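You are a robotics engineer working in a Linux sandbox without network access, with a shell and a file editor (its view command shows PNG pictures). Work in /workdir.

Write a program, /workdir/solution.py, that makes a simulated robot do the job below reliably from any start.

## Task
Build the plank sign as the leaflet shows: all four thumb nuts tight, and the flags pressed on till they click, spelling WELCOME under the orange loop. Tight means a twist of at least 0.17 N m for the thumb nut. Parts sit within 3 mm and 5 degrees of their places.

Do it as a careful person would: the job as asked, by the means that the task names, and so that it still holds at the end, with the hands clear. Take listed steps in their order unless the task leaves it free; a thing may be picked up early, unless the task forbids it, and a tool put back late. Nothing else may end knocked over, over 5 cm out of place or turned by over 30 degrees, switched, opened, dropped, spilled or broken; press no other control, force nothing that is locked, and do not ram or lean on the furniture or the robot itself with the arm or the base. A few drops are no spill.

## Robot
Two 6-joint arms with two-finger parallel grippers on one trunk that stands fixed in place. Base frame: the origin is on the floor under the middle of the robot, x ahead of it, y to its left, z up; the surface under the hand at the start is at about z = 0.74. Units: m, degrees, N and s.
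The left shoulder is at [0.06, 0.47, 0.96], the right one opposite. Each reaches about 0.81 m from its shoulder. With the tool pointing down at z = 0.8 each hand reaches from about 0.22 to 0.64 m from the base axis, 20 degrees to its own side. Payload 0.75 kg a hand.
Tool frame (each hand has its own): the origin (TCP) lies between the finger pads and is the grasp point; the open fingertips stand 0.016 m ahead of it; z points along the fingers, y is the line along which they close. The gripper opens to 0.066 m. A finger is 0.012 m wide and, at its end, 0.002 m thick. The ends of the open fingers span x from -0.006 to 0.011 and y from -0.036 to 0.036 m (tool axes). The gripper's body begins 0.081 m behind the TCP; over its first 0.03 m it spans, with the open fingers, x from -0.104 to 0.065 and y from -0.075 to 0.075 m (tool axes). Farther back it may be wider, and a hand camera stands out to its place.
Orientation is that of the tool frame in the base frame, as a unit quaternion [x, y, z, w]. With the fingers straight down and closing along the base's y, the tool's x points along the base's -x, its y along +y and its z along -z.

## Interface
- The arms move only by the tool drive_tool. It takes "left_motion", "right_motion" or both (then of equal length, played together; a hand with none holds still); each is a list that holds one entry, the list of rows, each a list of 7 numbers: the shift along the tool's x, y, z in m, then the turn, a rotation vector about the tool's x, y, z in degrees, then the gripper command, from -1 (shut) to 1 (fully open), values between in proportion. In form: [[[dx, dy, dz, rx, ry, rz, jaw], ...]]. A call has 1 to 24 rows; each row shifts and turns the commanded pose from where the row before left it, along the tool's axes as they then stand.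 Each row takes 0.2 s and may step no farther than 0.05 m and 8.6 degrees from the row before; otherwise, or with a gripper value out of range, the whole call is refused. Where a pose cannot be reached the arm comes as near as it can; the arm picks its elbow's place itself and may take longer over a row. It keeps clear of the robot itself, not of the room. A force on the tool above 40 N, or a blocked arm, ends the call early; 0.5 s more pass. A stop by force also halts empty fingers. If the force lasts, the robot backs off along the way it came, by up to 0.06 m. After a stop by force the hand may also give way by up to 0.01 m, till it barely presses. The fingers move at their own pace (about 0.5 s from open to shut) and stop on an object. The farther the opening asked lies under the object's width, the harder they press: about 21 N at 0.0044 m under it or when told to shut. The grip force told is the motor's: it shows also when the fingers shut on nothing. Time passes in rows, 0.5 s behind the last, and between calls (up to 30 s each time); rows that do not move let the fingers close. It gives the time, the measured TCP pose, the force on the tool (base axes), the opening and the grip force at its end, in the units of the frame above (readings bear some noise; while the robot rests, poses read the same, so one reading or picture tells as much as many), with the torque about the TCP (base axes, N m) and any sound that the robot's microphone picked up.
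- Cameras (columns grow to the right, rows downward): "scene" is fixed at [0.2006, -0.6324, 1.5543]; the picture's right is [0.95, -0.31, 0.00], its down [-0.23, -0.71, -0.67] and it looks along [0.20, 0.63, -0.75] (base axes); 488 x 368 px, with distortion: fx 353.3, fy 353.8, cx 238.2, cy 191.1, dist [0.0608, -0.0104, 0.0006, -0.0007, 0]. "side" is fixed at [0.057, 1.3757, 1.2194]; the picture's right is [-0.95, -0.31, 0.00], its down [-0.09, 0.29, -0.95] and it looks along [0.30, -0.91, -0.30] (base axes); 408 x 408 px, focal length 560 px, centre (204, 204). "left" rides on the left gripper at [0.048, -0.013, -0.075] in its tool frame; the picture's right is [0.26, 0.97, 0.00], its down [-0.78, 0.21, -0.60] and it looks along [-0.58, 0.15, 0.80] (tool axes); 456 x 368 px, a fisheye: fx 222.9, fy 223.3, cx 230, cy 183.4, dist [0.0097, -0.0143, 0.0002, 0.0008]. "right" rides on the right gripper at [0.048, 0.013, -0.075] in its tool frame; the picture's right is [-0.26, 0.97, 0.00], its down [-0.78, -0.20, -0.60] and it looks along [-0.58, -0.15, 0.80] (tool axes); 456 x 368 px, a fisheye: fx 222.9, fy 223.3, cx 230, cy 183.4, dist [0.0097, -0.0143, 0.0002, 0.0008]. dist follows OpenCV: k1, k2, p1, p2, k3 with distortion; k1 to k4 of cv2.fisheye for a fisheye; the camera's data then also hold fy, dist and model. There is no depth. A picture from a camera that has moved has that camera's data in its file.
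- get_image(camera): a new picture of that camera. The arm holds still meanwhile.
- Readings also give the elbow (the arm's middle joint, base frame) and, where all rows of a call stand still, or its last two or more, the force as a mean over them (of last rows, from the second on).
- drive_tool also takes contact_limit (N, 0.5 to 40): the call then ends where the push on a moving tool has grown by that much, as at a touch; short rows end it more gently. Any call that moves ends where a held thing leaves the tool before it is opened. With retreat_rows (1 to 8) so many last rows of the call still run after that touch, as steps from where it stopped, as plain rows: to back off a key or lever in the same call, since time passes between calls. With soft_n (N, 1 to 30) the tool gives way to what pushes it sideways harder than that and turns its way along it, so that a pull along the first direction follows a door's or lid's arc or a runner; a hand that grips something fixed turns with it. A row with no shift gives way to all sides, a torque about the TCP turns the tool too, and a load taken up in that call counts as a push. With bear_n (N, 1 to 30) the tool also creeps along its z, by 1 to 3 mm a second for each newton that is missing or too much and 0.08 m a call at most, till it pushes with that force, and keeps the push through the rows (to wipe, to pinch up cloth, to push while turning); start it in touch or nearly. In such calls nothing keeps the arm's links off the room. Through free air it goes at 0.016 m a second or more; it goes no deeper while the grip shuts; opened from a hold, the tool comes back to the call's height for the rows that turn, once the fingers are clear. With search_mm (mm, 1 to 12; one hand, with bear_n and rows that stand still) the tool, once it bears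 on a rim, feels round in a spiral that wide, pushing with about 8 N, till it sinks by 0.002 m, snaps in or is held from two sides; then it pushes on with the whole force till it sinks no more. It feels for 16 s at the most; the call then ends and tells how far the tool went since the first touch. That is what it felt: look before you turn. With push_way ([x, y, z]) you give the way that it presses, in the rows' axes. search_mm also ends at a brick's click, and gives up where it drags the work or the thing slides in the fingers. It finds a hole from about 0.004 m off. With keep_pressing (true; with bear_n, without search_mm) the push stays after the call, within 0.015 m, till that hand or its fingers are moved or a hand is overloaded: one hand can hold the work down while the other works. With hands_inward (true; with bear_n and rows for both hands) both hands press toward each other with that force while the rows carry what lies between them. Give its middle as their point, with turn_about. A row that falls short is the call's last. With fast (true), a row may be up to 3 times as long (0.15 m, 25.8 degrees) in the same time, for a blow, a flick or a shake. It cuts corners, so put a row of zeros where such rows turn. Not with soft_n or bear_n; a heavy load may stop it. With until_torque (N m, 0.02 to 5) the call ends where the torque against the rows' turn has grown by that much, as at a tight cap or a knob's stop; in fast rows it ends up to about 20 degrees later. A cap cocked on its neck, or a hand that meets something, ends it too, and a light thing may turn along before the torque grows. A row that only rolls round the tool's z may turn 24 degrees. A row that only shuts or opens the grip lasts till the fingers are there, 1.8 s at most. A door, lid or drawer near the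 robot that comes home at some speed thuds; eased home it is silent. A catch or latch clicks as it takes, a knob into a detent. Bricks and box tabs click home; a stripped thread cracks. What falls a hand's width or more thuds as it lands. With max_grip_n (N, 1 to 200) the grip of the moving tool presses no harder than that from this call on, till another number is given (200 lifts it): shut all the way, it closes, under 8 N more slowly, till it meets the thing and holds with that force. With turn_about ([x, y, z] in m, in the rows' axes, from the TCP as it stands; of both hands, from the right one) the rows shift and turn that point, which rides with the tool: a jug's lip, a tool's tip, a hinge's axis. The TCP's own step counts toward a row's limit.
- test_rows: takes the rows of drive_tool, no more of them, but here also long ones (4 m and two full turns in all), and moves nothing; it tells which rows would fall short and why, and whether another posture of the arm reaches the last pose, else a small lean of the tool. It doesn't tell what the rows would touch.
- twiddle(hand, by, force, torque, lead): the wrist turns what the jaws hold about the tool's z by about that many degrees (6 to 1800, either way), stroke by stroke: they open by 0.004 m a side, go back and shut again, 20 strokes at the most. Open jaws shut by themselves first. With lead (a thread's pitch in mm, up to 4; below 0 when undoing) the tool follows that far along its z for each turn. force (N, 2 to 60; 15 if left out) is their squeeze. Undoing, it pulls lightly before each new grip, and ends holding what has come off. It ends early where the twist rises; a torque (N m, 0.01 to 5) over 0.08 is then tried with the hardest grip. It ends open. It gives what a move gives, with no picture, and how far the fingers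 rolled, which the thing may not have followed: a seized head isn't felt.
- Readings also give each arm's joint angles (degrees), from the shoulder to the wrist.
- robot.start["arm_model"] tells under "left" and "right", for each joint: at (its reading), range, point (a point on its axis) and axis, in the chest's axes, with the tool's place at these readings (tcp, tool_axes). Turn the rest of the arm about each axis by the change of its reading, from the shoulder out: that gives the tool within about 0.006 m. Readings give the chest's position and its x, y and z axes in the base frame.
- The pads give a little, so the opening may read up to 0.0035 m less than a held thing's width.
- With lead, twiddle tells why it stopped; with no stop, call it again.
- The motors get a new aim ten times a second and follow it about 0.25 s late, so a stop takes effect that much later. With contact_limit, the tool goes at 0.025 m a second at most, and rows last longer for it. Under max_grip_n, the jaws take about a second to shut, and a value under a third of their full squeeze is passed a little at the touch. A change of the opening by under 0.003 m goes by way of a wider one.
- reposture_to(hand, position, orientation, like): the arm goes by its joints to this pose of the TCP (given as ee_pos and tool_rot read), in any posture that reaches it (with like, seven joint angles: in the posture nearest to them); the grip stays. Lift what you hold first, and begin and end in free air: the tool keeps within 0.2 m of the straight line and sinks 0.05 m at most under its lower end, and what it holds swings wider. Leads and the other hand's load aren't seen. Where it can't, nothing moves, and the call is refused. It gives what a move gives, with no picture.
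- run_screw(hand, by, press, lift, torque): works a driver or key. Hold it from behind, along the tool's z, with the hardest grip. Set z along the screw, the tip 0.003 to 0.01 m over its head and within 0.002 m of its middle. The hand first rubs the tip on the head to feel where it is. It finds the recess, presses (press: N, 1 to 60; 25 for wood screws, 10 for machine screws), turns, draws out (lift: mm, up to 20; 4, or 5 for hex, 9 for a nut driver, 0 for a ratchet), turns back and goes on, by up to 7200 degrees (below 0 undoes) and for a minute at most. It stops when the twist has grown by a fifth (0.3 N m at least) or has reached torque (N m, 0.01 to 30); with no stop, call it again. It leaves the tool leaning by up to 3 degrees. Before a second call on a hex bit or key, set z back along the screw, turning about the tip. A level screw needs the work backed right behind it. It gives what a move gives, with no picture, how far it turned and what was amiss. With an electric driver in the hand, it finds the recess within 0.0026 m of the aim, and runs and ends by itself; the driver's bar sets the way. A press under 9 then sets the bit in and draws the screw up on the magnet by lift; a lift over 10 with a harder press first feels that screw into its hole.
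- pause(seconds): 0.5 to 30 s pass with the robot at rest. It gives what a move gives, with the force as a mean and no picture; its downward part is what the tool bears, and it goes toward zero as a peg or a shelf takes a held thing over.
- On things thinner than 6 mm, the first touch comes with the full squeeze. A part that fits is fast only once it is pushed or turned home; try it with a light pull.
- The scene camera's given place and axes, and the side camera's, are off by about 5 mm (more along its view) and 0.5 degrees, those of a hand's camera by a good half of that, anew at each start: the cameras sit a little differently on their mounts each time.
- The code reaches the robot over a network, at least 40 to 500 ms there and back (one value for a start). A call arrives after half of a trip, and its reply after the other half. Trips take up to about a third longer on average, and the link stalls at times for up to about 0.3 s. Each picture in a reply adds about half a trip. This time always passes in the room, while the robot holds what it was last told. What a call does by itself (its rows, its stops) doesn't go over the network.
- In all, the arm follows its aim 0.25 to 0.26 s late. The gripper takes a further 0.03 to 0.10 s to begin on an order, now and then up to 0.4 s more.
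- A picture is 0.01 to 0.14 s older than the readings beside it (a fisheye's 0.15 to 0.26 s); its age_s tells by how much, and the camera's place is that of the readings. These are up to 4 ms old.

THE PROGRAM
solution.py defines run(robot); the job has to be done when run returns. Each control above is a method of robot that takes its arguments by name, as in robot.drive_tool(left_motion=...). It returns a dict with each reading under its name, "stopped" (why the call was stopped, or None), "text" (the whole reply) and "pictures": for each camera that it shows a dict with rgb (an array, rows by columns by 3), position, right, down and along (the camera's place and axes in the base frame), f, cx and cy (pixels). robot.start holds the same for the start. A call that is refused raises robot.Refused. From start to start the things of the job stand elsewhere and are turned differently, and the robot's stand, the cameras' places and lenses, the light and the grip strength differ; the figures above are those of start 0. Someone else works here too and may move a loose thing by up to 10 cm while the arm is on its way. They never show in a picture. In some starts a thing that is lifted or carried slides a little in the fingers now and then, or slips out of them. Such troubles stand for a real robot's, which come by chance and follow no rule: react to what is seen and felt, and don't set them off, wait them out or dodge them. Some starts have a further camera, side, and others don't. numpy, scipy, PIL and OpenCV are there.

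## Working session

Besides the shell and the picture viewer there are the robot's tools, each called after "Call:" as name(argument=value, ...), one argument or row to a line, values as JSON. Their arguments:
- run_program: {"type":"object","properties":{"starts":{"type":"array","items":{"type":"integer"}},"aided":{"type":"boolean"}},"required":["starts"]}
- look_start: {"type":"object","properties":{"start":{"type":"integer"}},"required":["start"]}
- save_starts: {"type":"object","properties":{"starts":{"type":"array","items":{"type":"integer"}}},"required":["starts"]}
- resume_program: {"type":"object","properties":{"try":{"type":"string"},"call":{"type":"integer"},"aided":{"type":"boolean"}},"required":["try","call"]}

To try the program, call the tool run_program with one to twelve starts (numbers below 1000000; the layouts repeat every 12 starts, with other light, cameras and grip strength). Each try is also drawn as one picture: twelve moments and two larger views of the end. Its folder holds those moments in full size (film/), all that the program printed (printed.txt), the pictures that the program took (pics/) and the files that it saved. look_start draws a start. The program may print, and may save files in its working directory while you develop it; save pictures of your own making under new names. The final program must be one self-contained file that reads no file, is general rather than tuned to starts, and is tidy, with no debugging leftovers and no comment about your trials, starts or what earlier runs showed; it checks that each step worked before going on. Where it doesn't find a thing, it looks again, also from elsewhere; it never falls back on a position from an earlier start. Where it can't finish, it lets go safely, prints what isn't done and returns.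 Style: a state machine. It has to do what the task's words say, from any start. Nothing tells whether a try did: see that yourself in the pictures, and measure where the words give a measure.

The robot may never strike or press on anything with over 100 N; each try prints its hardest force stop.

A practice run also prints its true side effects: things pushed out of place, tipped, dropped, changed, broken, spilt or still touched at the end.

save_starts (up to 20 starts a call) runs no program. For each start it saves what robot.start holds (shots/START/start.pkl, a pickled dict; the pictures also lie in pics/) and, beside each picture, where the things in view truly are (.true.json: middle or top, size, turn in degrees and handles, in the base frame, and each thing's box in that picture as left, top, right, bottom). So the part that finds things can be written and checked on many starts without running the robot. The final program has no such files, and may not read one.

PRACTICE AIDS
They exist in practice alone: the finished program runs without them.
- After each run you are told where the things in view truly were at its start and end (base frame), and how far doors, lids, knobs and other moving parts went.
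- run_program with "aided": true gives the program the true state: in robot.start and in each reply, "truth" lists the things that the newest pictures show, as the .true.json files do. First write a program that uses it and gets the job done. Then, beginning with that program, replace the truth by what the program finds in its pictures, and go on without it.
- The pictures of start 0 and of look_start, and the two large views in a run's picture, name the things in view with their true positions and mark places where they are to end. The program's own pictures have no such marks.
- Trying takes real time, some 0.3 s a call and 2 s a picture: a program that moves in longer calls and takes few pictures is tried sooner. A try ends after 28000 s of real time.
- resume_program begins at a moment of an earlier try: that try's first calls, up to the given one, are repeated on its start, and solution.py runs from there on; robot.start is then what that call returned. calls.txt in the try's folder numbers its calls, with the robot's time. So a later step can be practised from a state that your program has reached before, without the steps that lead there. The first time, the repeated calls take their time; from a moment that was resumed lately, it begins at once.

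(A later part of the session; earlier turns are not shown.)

```bash
cd /workdir; sed -n 284,331p src/fit.py; cat src/calib.py src/find.py src/scene.py
```

```text
        return self.shape.distance(apply(inv(T), lift(np.asarray(places)[..., :2], T[2, 3])))

    def lay(self, local):
        """Gives it a pose, and takes the height and slant of that pose as those at which it rests."""
        self.local, self.rest = local, inv(level(local, 0)) @ local

    def expect(self, local, spread):
        self.local, self.expected, self.spread = local, local, np.array(spread) * UNITS

    def expect_resting(self, spread):
        self.expect(level(self.local, 0) @ self.rest, spread)

    def expectation(self):
        return np.diag(1 / self.spread), difference(self.local, self.expected) / self.spread


FINGER_EDGES = np.array([[(9.34, 2.67, 15), (16.33, 15.58, -18)], [(8, 0, 16.12), (-2.5, 0, 15.16)],
                         [(-0.5, 0, 15), (-11.74, 3.02, -17)]]) * MM


def mount_shift(views):
    """How far a hand's camera sits from its given place, from the outlines of the open fingers in its pictures."""
    share = np.linspace(0.15, 0.85, 10)[:, None, None]
    ends = FINGER_EDGES + [0, views[0].width / 2, 0]
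    points = (ends[:, 0] * (1 - share) + ends[:, 1] * share).reshape(-1, 3)
    tangents = np.tile([unit(b - a) for a, b in ends], (len(share), 1))
    inner = points + 0.005 * ([3 * MM, 4 * MM + views[0].width / 2, 0] - points)
    points, tangents, inner = (np.vstack([a, a * [1, -1, 1]]) for a in (points, tangents, inner))
    mount, shift = views[0].arm.nominal_mount, np.zeros(3)
    for reach in (22, 14, 8, 4, 3):
        frame = inv(pose(None, shift) @ mount)
        X, slopes, misses = apply(frame, points), [], []
        for view in views:
            found = find_edges(view, X, tangents @ frame[:3, :3].T, apply(frame, inner), reach, masked=False)
            dark = found['inside'].sum(2)
            merit = found['strength'] * (found['inside'].max(2) < 80) * (found['outside'].sum(2) > 2 * dark)
            row, best = np.arange(len(X)), merit.argmax(1)
            slope = np.stack([((view.project(X - 1e-5 * axis) - found['at']) * found['normal']).sum(1) / 1e-5
                              for axis in frame[:3, :3].T], 1)
            good = merit[row, best] > 1
            slopes.append(slope[good])
            misses.append(found['offset'][row, best][good])
        slope, miss, step = np.vstack(slopes), np.concatenate(misses), np.zeros(3)
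        for slack in np.geomspace(reach, 0.5, 6):
            weighted = slope / (1 + ((miss - slope @ step) / slack) ** 2)[:, None] ** 2
            step = np.linalg.solve(weighted.T @ slope + np.eye(3) * 1e5, weighted.T @ miss)
        shift += step
    return shift
CALIBRATION = np.r_[[3 * DEG] * 6, [3 * MM] * 3, [1 * MM] * 3]
WANDER = np.array([0.7 * MM] * 3 + [0.15 * DEG] * 3)


class Grid:
    """A bird's-eye raster over a part of the table; its rows run along x and its columns along y."""

    def __init__(self, low, high, cell):
        self.low, self.cell = np.array(low, float), cell
        self.size = tuple(np.ceil((np.array(high) - self.low) / cell).astype(int))
        self.places = self.low + cell * np.moveaxis(np.indices(self.size), 0, -1)

    def cells(self, places):
        return (np.asarray(places)[..., :2] - self.low) / self.cell

    def lookup(self, image, places):
        return sample(image, self.cells(places)[..., ::-1].reshape(-1, places.shape[-2], 2)).reshape(places.shape[:-1])

    def flatten(self, view, height):
        """The picture as it lies on a level plane, and how many of its pixels fall on a square millimetre there."""
        X = apply(inv(view.T), lift(self.places, height))
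        pixels, distance = view.project(X), np.linalg.norm(X, axis=2)
        detail = (view.f[0] * MM / distance) ** 2 * (view.T[2, 3] - height) / distance
        rim = np.minimum(cv2.distanceTransform((view.clear > 0).astype(np.uint8), cv2.DIST_L2, 3) / 12, 1)
        return sample(view.rgb, pixels), (detail * sample(rim, pixels) * (X[..., 2] > 0)).astype(np.float32)


def on_plane(T, rays, height):
    """Where a camera's rays meet a level plane, and how that place moves with the plane's height."""
    rays = rays @ T[:3, :3].T
    slope = rays[:, :2] / rays[:, 2:]
    return T[:2, 3] + slope * (height - T[2, 3]), slope


def common_spots(views, reach):
    """Patches that two pictures share: for each pair of pictures, their rays to these patches."""
    grid, half, height = Grid((0.2, -0.62), (0.74, 0.72), 1.5 * MM), 12, TABLE + 0.01
    flats, pairs, span = [], [], half + int(reach / grid.cell)
    for view in views:
        image, detail = grid.flatten(view, height)
        whole = cv2.erode((detail > 0.1).astype(np.uint8), np.ones((2 * half + 1,) * 2), borderValue=0)
        image = np.sqrt(cv2.GaussianBlur(image, (0, 0), 1.0) + 10)
        flats.append((image - cv2.GaussianBlur(image, (0, 0), 8), whole))
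    for view, (image, whole) in zip(views, flats):
        corners = cv2.goodFeaturesToTrack(np.linalg.norm(image, axis=2), 30, 0.02, 14, mask=whole, blockSize=9)
        corners = np.zeros((0, 2), int) if corners is None else corners[:, 0, ::-1].astype(int)
        for other, (second, usable) in zip(views, flats):
            found = []
            for row, column in corners[usable[tuple(corners.T)] > 0] if other is not view else ():
                top, left = max(row - span, 0), max(column - span, 0)
                patch = image[row - half:row + half + 1, column - half:column + half + 1]
                fit = cv2.matchTemplate(second[top:row + span + 1, left:column + span + 1], patch, cv2.TM_CCOEFF_NORMED)
                _, best, _, at = cv2.minMaxLoc(fit)
                place = top + at[1] + half, left + at[0] + half
                if best > 0.75 and usable[place] and cv2.circle(fit, at, 6, 0, -1).max() < best - 0.08:
                    found.append([(row, column), place])
            if found:
                points = lift(grid.low + grid.cell * np.array(found), height)
                pairs.append([(v, apply(inv(v.T), points[:, k])) for k, v in enumerate((view, other))])
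    return pairs


def align_pictures(arms, views):
    """A first calibration of the arms: the errors with which the overlapping pictures agree."""
    spread = np.tile(CALIBRATION, len(arms))

    def misses(scaled, pairs, doubt):
        for arm, errors in zip(arms, np.split(scaled * spread, len(arms))):
            arm.errors = errors
        for view in views:
            view.reckon()
        rows = []
        for pair in pairs:
            (a, slope_a), (b, slope_b) = (on_plane(view.T, rays, TABLE + 0.01) for view, rays in pair)
            parallax = (slope_a - slope_b) * 8 * MM / doubt
            size = np.sqrt(1 + (parallax ** 2).sum(1, keepdims=True))
            miss = (a - b) / doubt
            rows.append(miss - parallax * (miss * parallax).sum(1, keepdims=True) / (size * (size + 1)))
        return np.vstack(rows)

    scaled = np.zeros(len(spread))
    for reach, doubts in ((0.075, (30, 20, 12, 8, 5, 4, 3)), (0.025, (4, 3, 2, 2))):
        pairs = common_spots(views, reach)
        if not pairs:
            raise Trouble('the pictures of the table have nothing in common')
        for doubt in np.array(doubts) * MM:
            miss = misses(scaled, pairs, doubt)
            J = np.stack([misses(scaled + 0.01 * e, pairs, doubt) - miss for e in np.eye(len(scaled))], -1) / 0.01
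            trust = 1 / (1 + (miss ** 2).sum(1) / 3)
            J, miss = (J * trust[:, None, None]).reshape(-1, len(scaled)), (miss * trust[:, None]).ravel()
            scaled -= np.linalg.solve(J.T @ J + np.eye(len(scaled)), J.T @ miss + scaled)
        misses(scaled, pairs, doubt)
from scipy.optimize import linear_sum_assignment

WHOLE_TABLE = (0.19, -0.66), (0.78, 0.76)
OVAL = ring(1.0, 16) * [8.5, 12] + [0, 2.5]
LOOP = ring(1.0, 24)[1:12] * [51 * MM, 39 * MM] + [0, 60 * MM]
STROKES = {'W': [(-10, 14), (-5, -9), (0, 8), (5, -9), (10, 14)], 'L': [(-7, 14), (-7, -9), (8, -9)],
           'E': [(8, 14), (-7, 14), (-7, 2.5), (6, 2.5), (-7, 2.5), (-7, -9), (8, -9)],
           'C': OVAL[2:15], 'O': np.r_[OVAL, OVAL[:1]], 'M': [(-9, -9), (-9, 14), (0, -3), (9, 14), (9, -9)]}
TINTS = {'purple plank': (0.14, 0.94), 'black plank': (-0.17, 0.33), 'green plank': (-0.47, -0.42),
         'strap': (0.38, -0.31), 'tray': (-0.2, 0.35), 'board': (0.06, -0.06),
         'W': (0.41, -0.4), 'E': (-0.13, 0.16), 'L': (0.21, 0.99), 'C': (-0.47, -0.52), 'O': (0, -0.64), 'M': (0.42, 0.64)}


def mean_over(weights):
    return weights / weights.sum()


def gap_to_line(points, line):
    line = np.asarray(line, float)
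    a, along = line[:-1], np.diff(line, axis=0)
    offset = points[..., None, :2] - a
    share = np.clip((offset * along).sum(-1) / (along ** 2).sum(-1), 0, 1)
    return np.linalg.norm(offset - share[..., None] * along, axis=-1).min(-1)


def table_tint(views):
    grid = Grid((0.27, -0.5), (0.65, 0.6), 5 * MM)
    flats = [grid.flatten(view, TABLE) for view in views]
    return np.median([np.median(tint(image[detail > 0.1]), axis=0) for image, detail in flats], axis=0)


class Mosaic:
    """What several pictures show at a given height over the table: tint against the table's, dark spots and edges."""

    grid = Grid(*WHOLE_TABLE, 1.6 * MM)

    def __init__(self, views, height):
        self.height = np.broadcast_to(height, self.grid.size)
        layers, total = 0, 1e-9
        for view in views:
            image, detail = self.grid.flatten(view, height)
            image = cv2.GaussianBlur(image, (0, 0), 0.6)
            a, b = (cv2.Sobel(np.sqrt(image + 10), -1, *order, scale=1 / 8) for order in ((0, 1), (1, 0)))
            strength = (a * a + b * b).sum(2) + 0.05
            light = np.log(image.mean(2) + 10)
            dark = cv2.GaussianBlur(light, (0, 0), 3) - light
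            share = cv2.erode(detail, np.ones((3, 3))) ** 2
            layers = layers + share[..., None] * np.dstack([
                tint(image) - view.arm.wood, dark, (a * a - b * b).sum(2) / strength, 2 * (a * b).sum(2) / strength])
            total = total + share
        layers = (layers / total[..., None]).astype(np.float32)
        self.tint, self.dark, self.edges = layers[..., :2], layers[..., 2], (layers[..., 3], layers[..., 4])
        self.seen = total > 1e-4

    def like(self, name):
        own = np.array(TINTS[name])
        spread = 0.1 + 0.2 * np.linalg.norm(own)
        return (np.exp(-0.5 * ((self.tint - own) ** 2).sum(2) / spread ** 2) * self.seen).astype(np.float32)

    def scan(self, shape, span, marks, allowed, count):
        """The best places for a shape. marks gives, for points in its frame, pairs of a layer and its weights."""
        cell = self.grid.cell
        half = int((shape.radius + 10 * MM) / cell)
        around = lift(np.moveaxis(np.indices((2 * half + 1,) * 2) - half, 0, -1) * cell)
        step = min(7 * MM / shape.radius, 8 * DEG)
        blur = np.hypot(1.3 * MM, np.linalg.norm(around, axis=2) * step / 3)
        yaws, scores = np.arange(0, span * DEG, step), []
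        for yaw in yaws:
            local = around @ rotation(UP * yaw)
            gaps = local[..., :2] @ shape.normals.T - shape.offsets
            rim = mean_over(np.exp(-0.5 * (gaps.max(2) / blur) ** 2) / blur)
            way = 2 * (np.arctan2(*shape.normals.T[::-1])[gaps.argmax(2)] + yaw)
            terms = [*zip(self.edges, (rim * np.cos(way), rim * np.sin(way))), *marks(local, gaps.max(2))]
            scores.append(sum(cv2.filter2D(layer, -1, weights.astype(np.float32), borderType=cv2.BORDER_CONSTANT)
                              for layer, weights in terms))
        best, found = np.where(allowed, np.max(scores, axis=0), -1), []
        for _ in range(count):
            at = np.unravel_index(best.argmax(), best.shape)
            T = flat(*self.grid.places[at], self.height[at], yaws[np.argmax([score[at] for score in scores])] / DEG)
            found.append((float(best[at]), T))
            best[shape.distance(apply(inv(T), lift(self.grid.places))) < 12 * MM] = -1
        return found

    def painted(self, name, shape, allowed, count=1):
        like = self.like(name)

        def marks(local, gap):
            return [(like, mean_over(gap < -2 * MM) - 0.7 * mean_over((gap > 3 * MM) & (gap < 9 * MM)))]

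        return self.scan(shape, 360 if shape is ARROW else 180, marks, allowed, count)

    def boards(self, allowed):
        wood, red = self.like('board'), np.clip(self.tint[..., 0], -0.1, 0.3)

        def marks(local, gap):
            off = gap_to_line(local, LOOP)
            return [(wood, 0.5 * mean_over(gap < 0)),
                    (red, 3 * (mean_over(off < 2.5 * MM) - mean_over((off > 5 * MM) & (off < 10 * MM) & (gap > 0))))]

        return self.scan(BOARD, 360, marks, allowed, 1)

    def nuts(self, allowed, count):
        def marks(local, gap):
            radius = np.linalg.norm(local, axis=2)
            return [(np.minimum(self.dark, 0.15), 2 * (mean_over(radius < 2.5 * MM) - mean_over(np.abs(gap + 6 * MM) < 2 * MM)))]

        return self.scan(NUT, 1, marks, allowed, count)

    def flags(self, letters, allowed):
        """One place for each of these letters, by outline, colour and strokes."""
        places = self.scan(FLAG, 360, lambda local, gap: [], allowed, len(letters) + 8)
        face = Grid((-13 * MM, -16 * MM), (13 * MM, 18 * MM), 1 * MM).places
        merits = []
        for letter in letters:
            ink = np.exp(-0.5 * (gap_to_line(face / MM, STROKES[letter]) / 1.8) ** 2) * (-1 if letter == 'L' else 1)
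            like, row = self.like(letter), []
            for outline, T in places:
                spots = apply(T, lift(face))
                writing = max(np.corrcoef(ink.ravel(), self.grid.lookup(self.dark, spots + nudge).ravel() + 1e-9 * ink.ravel())[0, 1]
                              for nudge in lift(np.r_[ring(1.5 * MM, 6), [[0, 0]]]))
                row.append(outline + 0.7 * writing + 0.5 * np.percentile(self.grid.lookup(like, spots), 70))
            merits.append(row)
        return [(merits[row][column], places[column][1]) for row, column in zip(*linear_sum_assignment(merits, True))]
TRAY_FLOOR, TRAY_RIM, RAILS = TABLE + 4 * MM, TABLE + 12 * MM, TABLE + 16 * MM
RACK_WIDTH, BACK = 0.245, 0.69
LONG = (PLANK, ARROW, STRAP)
LEAST_SCORE = {PLANK: 0.9, ARROW: 0.95, STRAP: 0.7, NUT: 0.55, FLAG: 1.1}
LEAST_MATCH = 0.6
EXACT, UNSURE, LEANING = (10, 10, 0.3, 0.1, 0.1, 8), (10, 10, 4, 5, 5, 8), (10, 10, 10, 1, 2, 5)
HALF_TURN = flat(0, 0, 0, 180)


class Scene:
    """What is known of the table: the board, the parts on it, the loose parts, the tray and the rack."""

    def __init__(self):
        self.board = self.tray = self.rack = self.front = None
        self.mounted, self.loose = [], []

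    @property
    def things(self):
        return [self.board] + self.mounted + self.loose

    def floor(self, places):
        """The height at which a small part rests at these places."""
        height = np.where(self.tray.distance(places) < 0, TRAY_FLOOR, TABLE)
        for thing in [self.board] + [part for part in self.mounted if part.shape in LONG]:
            height = np.where(thing.distance(places) < 1 * MM, np.maximum(height, thing.T[2, 3]), height)
        return height

    def clearance(self, points, part):
        """How far points of a hand that takes this part stay from all else; a gap below them counts for more."""
        above = points[..., 2] + 4 * MM
        room = np.maximum(np.abs(self.tray.distance(points) + 3 * MM) - 3 * MM, above - TRAY_RIM)
        room = np.minimum(room, np.maximum(BACK + 0.5 * (above - TABLE) - points[..., 0], TABLE + 0.05 - above))
        low, high = points.reshape(-1, 3).min(0), points.reshape(-1, 3).max(0)
        for thing in self.things + [self.rack] * (part.shape not in LONG):
            T = thing.T
            if thing is part or np.linalg.norm((T[:3, 3] - T[:3, 3].clip(low, high))[:2]) > thing.shape.radius + 0.02:
                continue
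            local = apply(inv(T), points)
            room = np.minimum(room, np.maximum(thing.shape.distance(local), local[..., 2] + 4 * MM))
            for x, y, height, _ in thing.shape.posts:
                aside = np.hypot(local[..., 0] - x, local[..., 1] - y) - POST
                room = np.minimum(room, np.maximum(aside, local[..., 2] + 4 * MM - height))
        return room

    def find(self, views, names):
        """Looks for the board, the tray and the named parts in pictures of the whole table."""
        high, low = Mosaic(views, RAILS + 6 * MM), Mosaic(views, TABLE + 13 * MM)
        places, self.loose = Mosaic.grid.places, []
        if self.mounted:
            first = self.mounted[0]
            T = high.painted(first.name, first.shape, high.seen)[0][1]
            turned = np.cos(heading(T) - heading(first.T)) < 0
            self.board.lay((T @ HALF_TURN if turned else T) @ inv(first.local))

        def free(long):
            taken = self.loose + [part for part in self.mounted if long or part.shape not in LONG]
            return np.all([low.seen] + [part.distance(places) > -2 * MM * (part.shape in LONG) for part in taken], 0)

        def note(name, found, spread):
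            for score, T in found:
                if score > LEAST_SCORE[SHAPES[name]]:
                    self.loose.append(Thing(name, SHAPES[name], T))
                    self.loose[-1].score = score
                    self.loose[-1].expect(T, spread(self.loose[-1]))

        for name in dict.fromkeys(name for name in names if SHAPES[name] in LONG):
            allowed = np.all([high.seen] + [part.distance(places) > 0 for part in self.mounted if part.name == name], 0)
            note(name, high.painted(name, SHAPES[name], allowed, names.count(name) + 1), lambda part: LEANING)
        if not self.mounted:
            self.board = Thing('board', BOARD, level(low.boards(free(True))[0][1], TABLE + BOARD.height))
        self.board.expect(level(self.board.T, TABLE + BOARD.height), EXACT)
        self.tray = Thing('tray', TRAY, level(low.painted('tray', TRAY, free(True))[0][1], TRAY_RIM))
        self.tray.expect(self.tray.T, (10, 10, 1, 0.1, 0.1, 5))
        relief = Mosaic(views, self.floor(places) + FLAG.height)
        letters = [name for name in names if SHAPES[name] is FLAG]
        for letter, found in zip(letters, relief.flags(letters, free(False))):
            note(letter, [found], self.doubt)
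        nuts = relief.nuts(free(False), names.count('nut') + 1) if 'nut' in names else []
        note('nut', [(score, raised(T, NUT.height - FLAG.height)) for score, T in nuts], self.doubt)

    def doubt(self, part):
        """How well a small part's height is known: well where all of it lies on the table or in the tray."""
        sure = np.ptp(self.floor(part.corners)) < 1 * MM and self.board.distance(part.corners).min() > 0
        return (EXACT if sure else UNSURE)[:5] + (0.01 if part.shape is NUT else 8,)

    def sift(self, names):
        """Keeps of each kind of part as many as are needed, and only those whose edges were seen."""
        kept = []
        for part in sorted(self.loose, key=lambda part: -part.match - 0.5 * part.score):
            if part.match > LEAST_MATCH and sum(other.name == part.name for other in kept) < names.count(part.name):
                part.lay(part.local)
                kept.append(part)
        self.loose = kept
        self.tray.lay(level(self.tray.T, TRAY_RIM))
        if not self.rack:
            self.rack = self.rack_under([part for part in kept if part.shape in LONG and part.T[2, 3] > RAILS])
            self.front = min(thing.corners[:, 0].min() for thing in kept + [self.tray, self.rack])

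    @staticmethod
    def rack_under(parts):
        if not parts:
            raise Trouble('the rack is not to be seen')
        frame = level(max(parts, key=lambda part: part.shape.radius).T, RAILS + 8 * MM)
        corners = apply(inv(frame), np.vstack([part.corners for part in parts]))[:, :2]
        (length, width), middle = np.ptp(corners, axis=0), (corners.min(0) + corners.max(0)) / 2
        shape = Shape(box(length / MM + 10, (width + 2 * max(RACK_WIDTH - width, 0.015)) / MM), 24 * MM)
        return Thing('rack', shape, frame @ flat(*middle, 0))

    def is_threaded(self, part, seat, posts):
        """Whether a part that was found loose lies on the posts of this seat."""
        off = difference(inv(self.board.T) @ part.T, seat)
        turn = {NUT: 0, PLANK: 2, STRAP: 2}.get(part.shape, 1)
        return np.linalg.norm(off[:2]) < 3 * MM and off[2] < posts - 1 * MM and abs(wrapped(turn * off[5])) < 6 * DEG

    def mount(self, part, seat, spread):
        part.parent, part.mounted = self.board, True
        part.expect(seat, spread)
        self.loose.remove(part)
        self.mounted.append(part)
```

```bash
cd /workdir; cat src/plan.py src/drag.py src/x.py
```

```text
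from collections import namedtuple

PAD, HOVER = 3.5 * MM, 0.045
TILTS = (0, 8, -8, 16, -16, 24, -24, 31, -31, 37, 43, 48)
FINGER_POINTS = np.vstack([FINGER_HULLS[0][:4] + share * (FINGER_HULLS[0][[4, 6, 5, 7]] - FINGER_HULLS[0][:4])
                           for share in (-0.015, 0.12, 0.3, 0.6, 1)])
BODY_POINTS = np.array([(x, y, z) for x, z in ((-125, -105), (-104, -81), (65, -81)) for y in (-75, -37, 0, 37, 75)]
                       + [(60, y, -66) for y in (-28, 0, 28)]) * MM
RELAY_COST = 4.0

Grasp = namedtuple('Grasp', 'T width opening depth')
Transfer = namedtuple('Transfer', 'cost arm part grasp place mounts')


def hand_points(width, opening):
    finger = np.vstack([FINGER_POINTS + [0, opening / 2, 0], FINGER_POINTS[:4] + [0, width / 2, 0]])
    return np.vstack([finger, finger * [1, -1, 1], BODY_POINTS])


def fingertips_at(point, yaw, tilt, pad=PAD):
    return down(point, yaw, tilt) @ pose(None, (-pad, 0, -TIP))


class Grasps:
    """The ways to take a shape from above, as poses of the tool in its frame, and what speaks against each."""

    def __init__(self, shape, yaws, depth, mounting_yaws, mounting_tilt, pad=PAD):
        self.all, taking, mounting = [], [], []
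        for yaw in yaws:
            closing = flat(0, 0, 0, yaw)[:2, 1]
            extent = shape.outline @ closing
            middle = closing * (extent.max() + extent.min()) / 2
            for room, deep, cost in ((16 * MM, depth, 0), (9 * MM, depth, 1.5), (12 * MM, min(depth, 4 * MM), 6)):
                for tilt in TILTS:
                    T = fingertips_at(lift(middle, 5 * MM * abs(np.sin(tilt * DEG)) - deep), yaw, tilt,
                                      PAD if tilt else pad)
                    self.all.append(Grasp(T, np.ptp(extent), min(np.ptp(extent) + room, OPENING), deep))
                    taking.append(cost + (tilt / 20) ** 2)
                    fit = yaw in mounting_yaws and abs(tilt) <= mounting_tilt and deep == depth
                    mounting.append((tilt / 10) ** 2 if fit else np.inf)
        self.taking, self.mounting = np.array(taking), np.array(mounting)
        self.T = np.array([grasp.T for grasp in self.all])
        self.points = np.array([apply(grasp.T, hand_points(grasp.width, grasp.opening)) for grasp in self.all])


AROUND = range(0, 360, 45)
GRASPS = {PLANK: Grasps(PLANK, (0, 180), 5 * MM, (0, 180), 16), ARROW: Grasps(ARROW, (0, 180), 5 * MM, (0, 180), 16),
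          STRAP: Grasps(STRAP, (0, 180), 4.3 * MM, (0, 180), 16), NUT: Grasps(NUT, AROUND, 9 * MM, AROUND, 0, 0.5 * MM),
          FLAG: Grasps(FLAG, (0, 90, 180, 270), 8 * MM, (0, 180), 16)}
ALIKE_TURNS = {PLANK: (0, 180), ARROW: (0,), STRAP: (0, 180), NUT: AROUND, FLAG: (0,)}
DROPS = {PLANK: 7.5 * MM, ARROW: 7.5 * MM, STRAP: 3 * MM, NUT: 6 * MM, FLAG: 0}


class Planner:
    """Chooses the hand and the grasp for a part, and where to lay it down on the way if no one grasp will do."""

    def __init__(self, scene, arms):
        self.scene, self.arms = scene, arms

    def effort(self, arm, part, T, wanted):
        """The cost of each wanted grasp on a part at this pose: infinite where it is out of reach or has no room."""
        grasps = GRASPS[part.shape]
        tools = T @ grasps.T
        near, far = arm.stretch(tools), arm.stretch(raised(tools, HOVER))
        roll = np.abs(arm.swing_and_roll(tools)[1])
        usable = np.isfinite(wanted) & (near > NEAREST + 0.01) & (far < REACH + 0.002) & (roll < 168 * DEG)
        cost = np.where(usable, (np.maximum(far - 0.55, 0) / 0.02) ** 2 + 0.3 * (roll / np.pi) ** 2, np.inf)
        if usable.any():
            room = self.scene.clearance(apply(T, grasps.points[usable]), part).min(1)
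            cost[usable] += np.where(room > -2 * MM, (np.maximum(5 * MM - room, 0) / (1.5 * MM)) ** 2, np.inf)
        return cost

    def taking(self, arm, part, T):
        return GRASPS[part.shape].taking + self.effort(arm, part, level(T), GRASPS[part.shape].taking)

    def mounting(self, arm, part, seat):
        """For each grasp the cost of mounting the part with it, and the pose that the part then has on the board."""
        grasps, board = GRASPS[part.shape], level(self.scene.board.T)
        seats, costs = [seat @ flat(0, 0, 0, turn) for turn in ALIKE_TURNS[part.shape]], []
        for turned in seats:
            T = raised(board @ turned, DROPS[part.shape])
            cost = grasps.mounting + self.effort(arm, part, T, grasps.mounting)
            to_camera = (T @ grasps.T)[:, :3, 0]
            if part.shape in (PLANK, ARROW):
                costs.append(np.where(to_camera[:, 1] * arm.outward < 0, cost, np.inf))
            elif part.shape is NUT and (T - board)[1, 3] * arm.outward < 0:
                costs.append(cost + np.inf)
            else:
                costs.append(cost + 0.7 * (1 + to_camera @ unit(T[:3, 3] - board[:3, 3])))
        return np.min(costs, axis=0), [seats[k] for k in np.argmin(costs, axis=0)]

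    @staticmethod
    def best(transfers):
        """The cheapest transfer for which the arm has the postures."""
        for transfer in sorted(transfers, key=lambda transfer: transfer.cost):
            cost, arm, part, grasp, place, _ = transfer
            if np.isfinite(cost) and all(arm.posture(raised(T, height) @ grasp.T) is not None
                                         for T in (level(part.T), place) for height in (0, HOVER)):
                return transfer

    def on_seat(self, part, seat):
        """The hand and the grasp with which to go on with a part that lies on its seat already."""
        options = []
        for arm in self.arms:
            costs, seats = self.mounting(arm, part, seat)
            place = self.scene.board.T @ seats[costs.argmin()]
            options.append(Transfer(costs.min(), arm, part, GRASPS[part.shape].all[costs.argmin()], place, True))
        return min(options, key=lambda transfer: transfer.cost)

    def to_seat(self, parts, seat):
        """The next transfer that brings one of these parts to its seat."""
        direct, mounting = [], {arm: self.mounting(arm, parts[0], seat) for arm in self.arms}
        if not any(np.isfinite(costs).any() for costs, _ in mounting.values()):
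            return None
        for part in parts:
            for arm, (costs, seats) in mounting.items():
                direct += [Transfer(cost, arm, part, grasp, self.scene.board.T @ turned, True) for cost, grasp, turned
                           in zip(costs + self.taking(arm, part, part.T), GRASPS[part.shape].all, seats)]
        direct = self.best(direct)
        if direct and direct.cost < RELAY_COST + 2:
            return direct

        def onward(part, T):
            rest = min((costs + GRASPS[part.shape].taking + self.effort(arm, part, T, costs)).min()
                       for arm, (costs, _) in mounting.items())
            return min(rest, 30 + 30 * np.hypot(T[0, 3] - 0.33, T[1, 3]))

        part = min(parts, key=lambda part: min(self.taking(arm, part, part.T).min() for arm in self.arms))
        return self.best([transfer for transfer in (direct, self.aside(part, onward)) if transfer])

    def spots(self, part, shunned):
        """Free poses for a part: on the table, in the tray and on the outer planks of the sign."""
        scene, shape = self.scene, part.shape
        places = Grid((scene.front, scene.tray.corners[:, 1].min()), (0.58, scene.rack.T[1, 3]), 0.02).places
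        bearing = [other for other in scene.mounted if other.shape is PLANK]
        places = np.vstack([places.reshape(-1, 2)]
                           + [apply(plank.T, lift(np.outer(np.arange(-5, 6), (0.02, 0))))[:, :2] for plank in bearing])
        poses = np.array([flat(*place, z + shape.height, heading(scene.board.T) / DEG + yaw)
                          for place, z in zip(places, scene.floor(places)) for yaw in AROUND])
        outline = np.vstack([shape.outline + share * shape.sides for share in np.arange(0, 1, 0.02 / shape.lengths.max())])
        rim, core = (lift(points) @ poses[:, :3, :3].transpose(0, 2, 1) + poses[:, None, :3, 3]
                     for points in (np.r_[outline, outline * [1, 0]], np.clip(0.8 * shape.outline, -0.016, 0.016)))
        free = (np.ptp(scene.floor(core), axis=1) < 1 * MM) & (core[..., 0].min(1) > scene.front + 8 * MM)
        free &= rim[..., 0].max(1) < BACK - 0.04
        free &= scene.clearance(rim - UP * (shape.height - 6 * MM), part).min(1) > 7 * MM
        free &= (scene.rack.distance(rim).min(1) > 0.01) & (np.linalg.norm((poses - part.T)[:, :2, 3], axis=1) > 0.01)
        on_plank = np.any([plank.distance(poses[:, :3, 3]) < -0.019 for plank in bearing] + [free & False], axis=0)
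        free &= on_plank | (scene.board.distance(rim).min(1) > 0.015)
        for thing in shunned:
            free &= thing.distance(rim).min(1) > 0.035
        return poses[free]

    def aside(self, part, onward=None, shunned=()):
        """A transfer to a free spot; onward gives what the rest of the way costs from a pose."""
        grasps, poses, transfers = GRASPS[part.shape], self.spots(part, shunned), []
        if not len(poses):
            return None
        places = poses[:, :2, 3]
        near_part = np.linalg.norm(places - part.T[:2, 3], axis=1)
        shared = np.max([np.linalg.norm(places - arm.shoulder[:2], axis=1) for arm in self.arms], axis=0)
        handy = np.min([np.linalg.norm(places - arm.shoulder[:2], axis=1) for arm in self.arms], axis=0)
        chosen = np.r_[np.argsort(near_part + 3 * np.abs(handy - handy.clip(0.32, 0.5)))[:100], np.argsort(shared)[:200]]
        taking = {arm: self.taking(arm, part, part.T) for arm in self.arms}
        for k in np.unique(chosen):
            T, rest = poses[k], None
            for arm, costs in taking.items():
                costs = costs + self.effort(arm, part, T, np.where(costs < costs.min() + 8, 0, np.inf))
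                if np.isfinite(costs).any():
                    rest = rest or RELAY_COST + 2 * near_part[k] + (
                        onward(part, T) if onward else min(self.taking(other, part, T).min() for other in self.arms))
                    transfers.append(Transfer(costs.min() + rest, arm, part, grasps.all[costs.argmin()], T, False))
        return self.best(transfers)
BENCH = 0.36
GYRATION = 0.14
BOARD_RIM = np.array([(x, y) for x in np.linspace(-0.158, 0.158, 9) for y in (-0.063, 0.063)]
                     + [(x, y) for x in (-0.158, 0.158) for y in (-0.03, 0, 0.03)])

Pull = namedtuple('Pull', 'arm stud grasp path swept')


def turned_by(states, points):
    """Points of the board on the table; a state of the board is its x, y and turn."""
    cos, sin = np.cos(states[..., 2]), np.sin(states[..., 2])
    x, y = points[..., 0], points[..., 1]
    return states[..., :2] + np.stack([cos * x - sin * y, sin * x + cos * y], -1)


def trail(states, studs, targets, steps=12):
    """The states that the board goes through while one of its studs is drawn straight to a place."""
    path = [states]
    for left in range(steps, 0, -1):
        at = turned_by(path[-1], studs)
        step, around = (targets - at) / left, (at - path[-1][:, :2])[:, ::-1] * [-1, 1]
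        turn = (around * step).sum(1, keepdims=True) / (GYRATION ** 2 + (around ** 2).sum(1, keepdims=True))
        path.append(path[-1] + np.c_[step - around * turn, turn])


class Bench:
    """The place between the tray and the rack where the hands reach all of the board, and the way there."""

    def __init__(self, scene, arms):
        self.scene, self.arms = scene, arms
        self.state = np.r_[scene.board.T[:2, 3], heading(scene.board.T)]
        options = lift(Grid((max(scene.front + 0.045, 0.325), -0.15), (0.4, 0.35), 5 * MM).places.reshape(-1, 2), np.pi / 2)
        self.goal = options[(self.drawback(options) + np.abs(options[:, 0] - BENCH) / 10).argmin()]
        self.astray = self.miss(self.state)

    def room(self, states):
        rim = turned_by(states[..., None, :], BOARD_RIM)
        return np.minimum(self.scene.tray.distance(rim), self.scene.rack.distance(rim)).min(-1)

    def drawback(self, states):
        """By how much a place lacks room, the studs lie too far from the hands and the middle from the left hand."""
        studs, (left, right) = turned_by(states[..., None, :], np.array(STUDS)), (arm.shoulder[:2] for arm in self.arms)
        far = np.linalg.norm(studs - np.where(studs[..., 1:] > states[..., None, 1:2], left, right), axis=-1).max(-1)
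        return (np.maximum(0.024 - self.room(states), 0) + np.maximum(far - 0.54, 0)
                + np.maximum(np.linalg.norm(states[..., :2] - left, axis=-1) - 0.52, 0) / 2)

    def miss(self, states):
        """How far the board's ends lie from their places, whichever way round it lies."""
        ends = np.array([(END, 0), (-END, 0)])
        now, goal = turned_by(states[..., None, :], ends), turned_by(self.goal, ends)
        return np.min([np.linalg.norm(now - goal[::way], axis=-1).max(-1) for way in (1, -1)], axis=0)

    def in_the_way(self, path):
        """Which of the loose small parts the board comes near on each of these paths."""
        parts = [part for part in self.scene.loose if part.shape not in LONG]
        offsets = np.array([part.T[:2, 3] for part in parts]).reshape(-1, 2) - path[..., None, :2]
        local = turned_by((path * [0, 0, -1])[..., None, :], offsets)
        loop = np.linalg.norm(local - [0, 0.05], axis=-1) - 0.04
        gap = np.minimum(BOARD.distance(local), loop).min(0) - [part.shape.radius for part in parts]
        return parts, gap < 0.014

    def plan(self, count=6000):
        """The first of the best few pulls, found by trying many."""
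        random, goal_studs = np.random.default_rng(0), turned_by(self.goal, np.array(STUDS))
        room = min(self.room(self.state), 0.015)
        reach = max(turned_by(self.state, BOARD_RIM)[:, 0].max(), BACK - 0.03)
        beam, plans = [(self.state, 0.0, self.in_the_way(self.state[None])[1] & False, [])], []
        for _ in range(4):
            parents = random.integers(len(beam), size=count)
            states, spent, met = (np.array([entry[k] for entry in beam])[parents] for k in range(3))
            studs, hands = np.array(STUDS)[random.integers(4, size=count)], random.integers(2, size=count)
            tilts = random.choice([0, 0, 0, 12, 24, 34], count)
            scatter = random.choice([0.003, 0.015, 0.04, 0.08], (count, 1)) * random.normal(size=(count, 2))
            path = trail(states, studs, goal_studs[random.integers(4, size=count)] + scatter)
            turn, held = path[..., 2] - states[:, 2], turned_by(path, studs)
            out = held - np.array([arm.shoulder[:2] for arm in self.arms])[hands]
            lean = np.arctan2(out[0, :, 1], out[0, :, 0]) + turn
            wrist = out - ((WRIST + TIP) * np.sin(tilts * DEG))[:, None] * np.stack([np.cos(lean), np.sin(lean)], -1)
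            depth = turned_by(path[..., None, :], BOARD.outline)[..., 0]
            excess = [np.linalg.norm(wrist, axis=2) - REACH + 0.015, room - self.room(path), depth.max(2) - reach,
                      self.scene.front - 0.03 - depth.min(2), self.goal[0] - 0.015 - path[..., 0], 0.1 * (np.abs(turn) - 100 * DEG)]
            spent = spent + 1 + 3 * np.linalg.norm(held[-1] - held[0], axis=1) + (tilts / 25) ** 2
            spent += sum(np.maximum(each, 0).max(0) for each in excess) / (2 * MM)
            met = met | self.in_the_way(path)[1]
            cost, miss = spent + 0.7 * met.sum(1), self.miss(path[-1])

            def entry(k):
                pull = self.arms[hands[k]], studs[k], lean[0, k], tilts[k], path[:, k]
                return path[-1, k], spent[k], met[k], beam[parents[k]][3] + [pull]

            final = cost + np.maximum(miss - 6 * MM, 0) / (4 * MM)
            plans.append((final.min(), entry(final.argmin())[3]))
            beam = [entry(k) for k in np.argsort(cost + miss / 0.03)[:150]]
        pulls = min(plans, key=lambda plan: plan[0])[1]
        arm, stud, lean, tilt, path = pulls[0]
        covered = [part for part in self.scene.mounted if part.distance(apply(self.scene.board.T, lift(stud))) < 0]
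        nut = any(part.shape is NUT for part in covered)
        tips = max([9 * MM] + [part.local[2, 3] + 3 * MM for part in covered if part.shape in LONG])
        T = fingertips_at(lift(stud, tips), (lean - self.state[2]) / DEG, tilt)
        grasp = Grasp(T, 2 * (NUT.radius if nut else POST), 0.042 if nut else 0.032, 26 * MM - tips)
        return Pull(arm, stud, grasp, path, np.vstack([pull[4] for pull in pulls]))
import pickle, time, os, traceback, builtins, json
np.set_printoptions(precision=1,suppress=True,linewidth=200)
G=globals()
OUT=None
def print(*a): builtins.print(*a,file=OUT)
def f1(a): return '['+' '.join(f'{x:.1f}' for x in np.ravel(a))+']'
class Spy:
    def __init__(s,r): s.r=r; s.start=r.start; s.Refused=r.Refused; s.truth=r.start.get('truth'); s.n=0; s.log=[]; s.clock=0
    def __getattr__(s,n):
        def f(**k):
            s.n+=1
            o=getattr(s.r,n)(**k)
            if n=='get_image': s.truth=o.get('truth')
            s.clock=o.get('clock',s.clock)
            s.log.append(dict(kind=n,args=k,reply=o))
            t=' ; '.join(x for x in o['text'].split('\n') if not x.startswith(('left_','right_','clock','chest','left joints','right joints','stops so far','stopped in')))
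            if n!='get_image' and (t or o['stopped']): print(f'   >{s.n}',t[:150],'|',(o['stopped'] or '')[:100])
            return o
        return f
class Put(pickle.Pickler):
    def persistent_id(s,o):
        if isinstance(o,Spy): return 'robot'
        if isinstance(o,(Shape,type)):
            for k,v in G.items():
                if v is o: return k
            for i,(sh,_,_) in enumerate(HAND_BODIES):
                if sh is o: return i
class Get(pickle.Unpickler):
    def persistent_load(s,k): return s.robot if k=='robot' else HAND_BODIES[k][0] if isinstance(k,int) else G[k]
def restore(path,robot):
    u=Get(open(path,'rb')); u.robot=robot; b,name,robot.n=u.load(); return b,getattr(b,name)
def draw(v,scale=2,gam=.8):
    im=np.ascontiguousarray(((v.rgb.clip(0,255)[:,:,::-1]/255)**gam*255*(0.55+0.45*v.clear[...,None])).astype(np.uint8)); im=cv2.resize(im,None,fx=scale,fy=scale,interpolation=cv2.INTER_CUBIC)
    for g in getattr(v,'groups',[]):
        u=v.project(apply(inv(v.T)@g.thing.seen_in(v),g.P))
        for p,h in zip((u+.5)*scale-.5,g.hit): cv2.circle(im,(int(p[0]*16),int(p[1]*16)),12,(255,255,0) if h else (0,0,255),-1,cv2.LINE_AA,4)
    return im
NM=dict(W='orange l',E='cream',L='purple l',C='green l',O='yellow',M='pink')
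def true_of(truth,thing):
    best=None
    for t in truth or []:
        n=t['name']; x,y,z=t['centre']; yaw=t['yaw']; top=t['foot_top_z'][1]
        if NM.get(thing.name,thing.name) not in n: continue
        if 'board' in n: T=flat(x,y,.754,yaw)@pose(None,(0,-.0205,0))
        elif 'black' in n: T=flat(x,y,z+.0003,yaw)@pose(None,(-.0085,0,0))
        elif 'plank' in n: T=flat(x,y,z+.004,yaw)
        elif 'strap' in n: T=flat(x,y,z+.0025,yaw+90)
        elif 'nut' in n: T=flat(x,y,z+.0065,yaw)
        else: T=flat(x,y,z+.006,yaw)@pose(None,(0,.003,0))
        d=np.linalg.norm((T-thing.T)[:2,3])
        if d<.06 and (best is None or d<best[0]): best=d,T,t['tilt']
    return best
def versus(b,thing,view=None):
    """estimate minus truth; for parts on or over the board both relative to the board"""
    r=true_of(b.robot.truth,thing)
    if not r: return ''
    T,U=thing.seen_in(view),r[1]; rb=true_of(b.robot.truth,b.scene.board)
    sym={PLANK:2,STRAP:2,NUT:0}.get(thing.shape,1); ang=lambda A,B:wrapped((heading(A)-heading(B))*sym)/sym/DEG if sym else 0
    if thing.parent is not None and rb and b.scene.board.distance(T[:3,3])<0:
        T,U=inv(b.scene.board.T)@T,inv(rb[1])@U
        return f'err{f1(np.r_[(T-U)[:3,3]/MM,ang(T,U)])} trueoff{f1(np.r_[(U-b.seat)[:3,3]/MM,ang(U,b.seat)])} tilt {r[2]}'
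    return f'err{f1(np.r_[(T-U)[:3,3]/MM,ang(T,U)])}'
_look,_gaps,_adjust,_shut=Builder.look,Builder.gaps,adjust,Builder.shut
LAST=[]
def adjust(views,*a,**k): LAST[:]=views; return _adjust(views,*a,**k)
def look(b,arm,thing,watcher=None,extra=(),steady=False):
    before=thing.T; import io; buf=io.BytesIO(); Put(buf).dump((b,arm,thing,watcher,extra,steady)); k=len(b.robot.log)
    try: return _look(b,arm,thing,watcher,extra,steady)
    finally:
        pickle.dump((buf.getvalue(),[l['reply'] for l in b.robot.log[k:]]),open(f'k{b.robot.n:04d}.pkl','wb'))
        cv2.imwrite(f'o{b.robot.n:04d}.jpg',np.hstack([draw(v) for v in LAST[:2]]))
        s=f'  {b.robot.n} look {thing.name[:6]} m{thing.match:.2f}/{thing.support:.0f} mv{f1((difference(thing.T,before)/UNITS)[[0,1,2,5]])} {versus(b,thing)} F{f1(arm.force)}'
        for t in list(extra)+[arm.held]*bool(arm.held): s+=f' || {t.name[:6]} m{t.match:.2f}/{t.support:.0f} {versus(b,t,LAST[0])}'
        print(s)
def gaps(b,steady=False):
    g=_gaps(b,steady); print('      gaps',f1(g[0]/MM),f1(g[1]/MM),'hand',f1(difference(b.part.local,inv(b.transfer.grasp.T))/UNITS),f'w{b.arm.width/MM:.1f}'); return g
def shut(arm,thing,width):
    try: _shut(arm,thing,width)
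    finally: print(f'      shut {arm.width/MM:.1f} of {width/MM:.1f} F{f1(arm.force)}')
_roll=Arm.roll_to
def roll_to(a,angle,*x,**k):
    r=_roll(a,angle,*x,**k); print(f'      roll {angle/DEG:.0f} lag {(a.command-a.joints)[5]*a.clockwise/DEG:.2f} tq {a.reply[a.side+"_wrist_torque"][2]} w{a.width/MM:.1f} F{f1(a.force)}'); return r
Builder.look,Builder.gaps,Builder.shut,Arm.roll_to=look,gaps,staticmethod(shut),roll_to
_wig=Arm.wiggle
def wiggle(a,end,*x):
    n=a.robot.n; _wig(a,end,*x); print(f'      wiggle {a.robot.n-n} left {(a.tool-end)[2,3]/MM:.1f} F{f1(a.force)}')
Arm.wiggle=wiggle
def announce(b,name):
    s=f'{b.robot.n} t={b.robot.clock:.0f} {name.upper()}'
    if name=='fetch':
        t=b.transfer; s+=f' {t.part.name} {t.arm.side} tilt {np.degrees(np.arccos(np.clip(-t.grasp.T[2,2],-1,1))):.0f} open {(t.grasp.opening-t.grasp.width)/MM:.0f} cost {t.cost:.1f} from {f1(t.part.T[:3,3]/MM)} to {f1(t.place[:3,3]/MM)} {"mount" if t.mounts else "relay"}'
    if name=='drag': s+=f' {b.pull.arm.side} {f1(b.pull.path[0]/UNITS[[0,1,5]])} -> {f1(b.pull.path[-1]/UNITS[[0,1,5]])}'
    print(s)
def run(robot):
    global OUT
    OUT=open('out.txt','w',buffering=1)
    robot=Spy(robot); conf=json.load(open('/workdir/v/conf.json'))
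    if robot.start.get('clock',0)>0: b,state=restore(conf['resume'],robot); state=getattr(b,conf.get('state') or state.__name__)
    else: b=Builder(robot); state=b.survey
    try:
        if conf.get('exp'): exec(open(conf['exp']).read(),{**G,'b':b}); state=None
        while state:
            name=state.__name__; announce(b,name); n=robot.n; t0=time.process_time()
            Put(open(f'c{n:04d}_{name}.pkl','wb')).dump((b,name,n))
            if b.setbacks>conf.get('setbacks',99) or len(b.todo)<=conf.get('left',-1): break
            try: state=b.step(state)
            finally:
                if robot.log: pickle.dump(robot.log,open(f'l{n:04d}_{name}.pkl','wb')); robot.log=[]
            if name=='survey': print('   ',' '.join(f'{t.name[:2]} m{t.match:.2f}' for t in b.scene.things if t),f'cpu {time.process_time()-t0:.0f}')
    except Exception: print(traceback.format_exc())
    builtins.print('setbacks',b.setbacks,'todo',len(b.todo))
```

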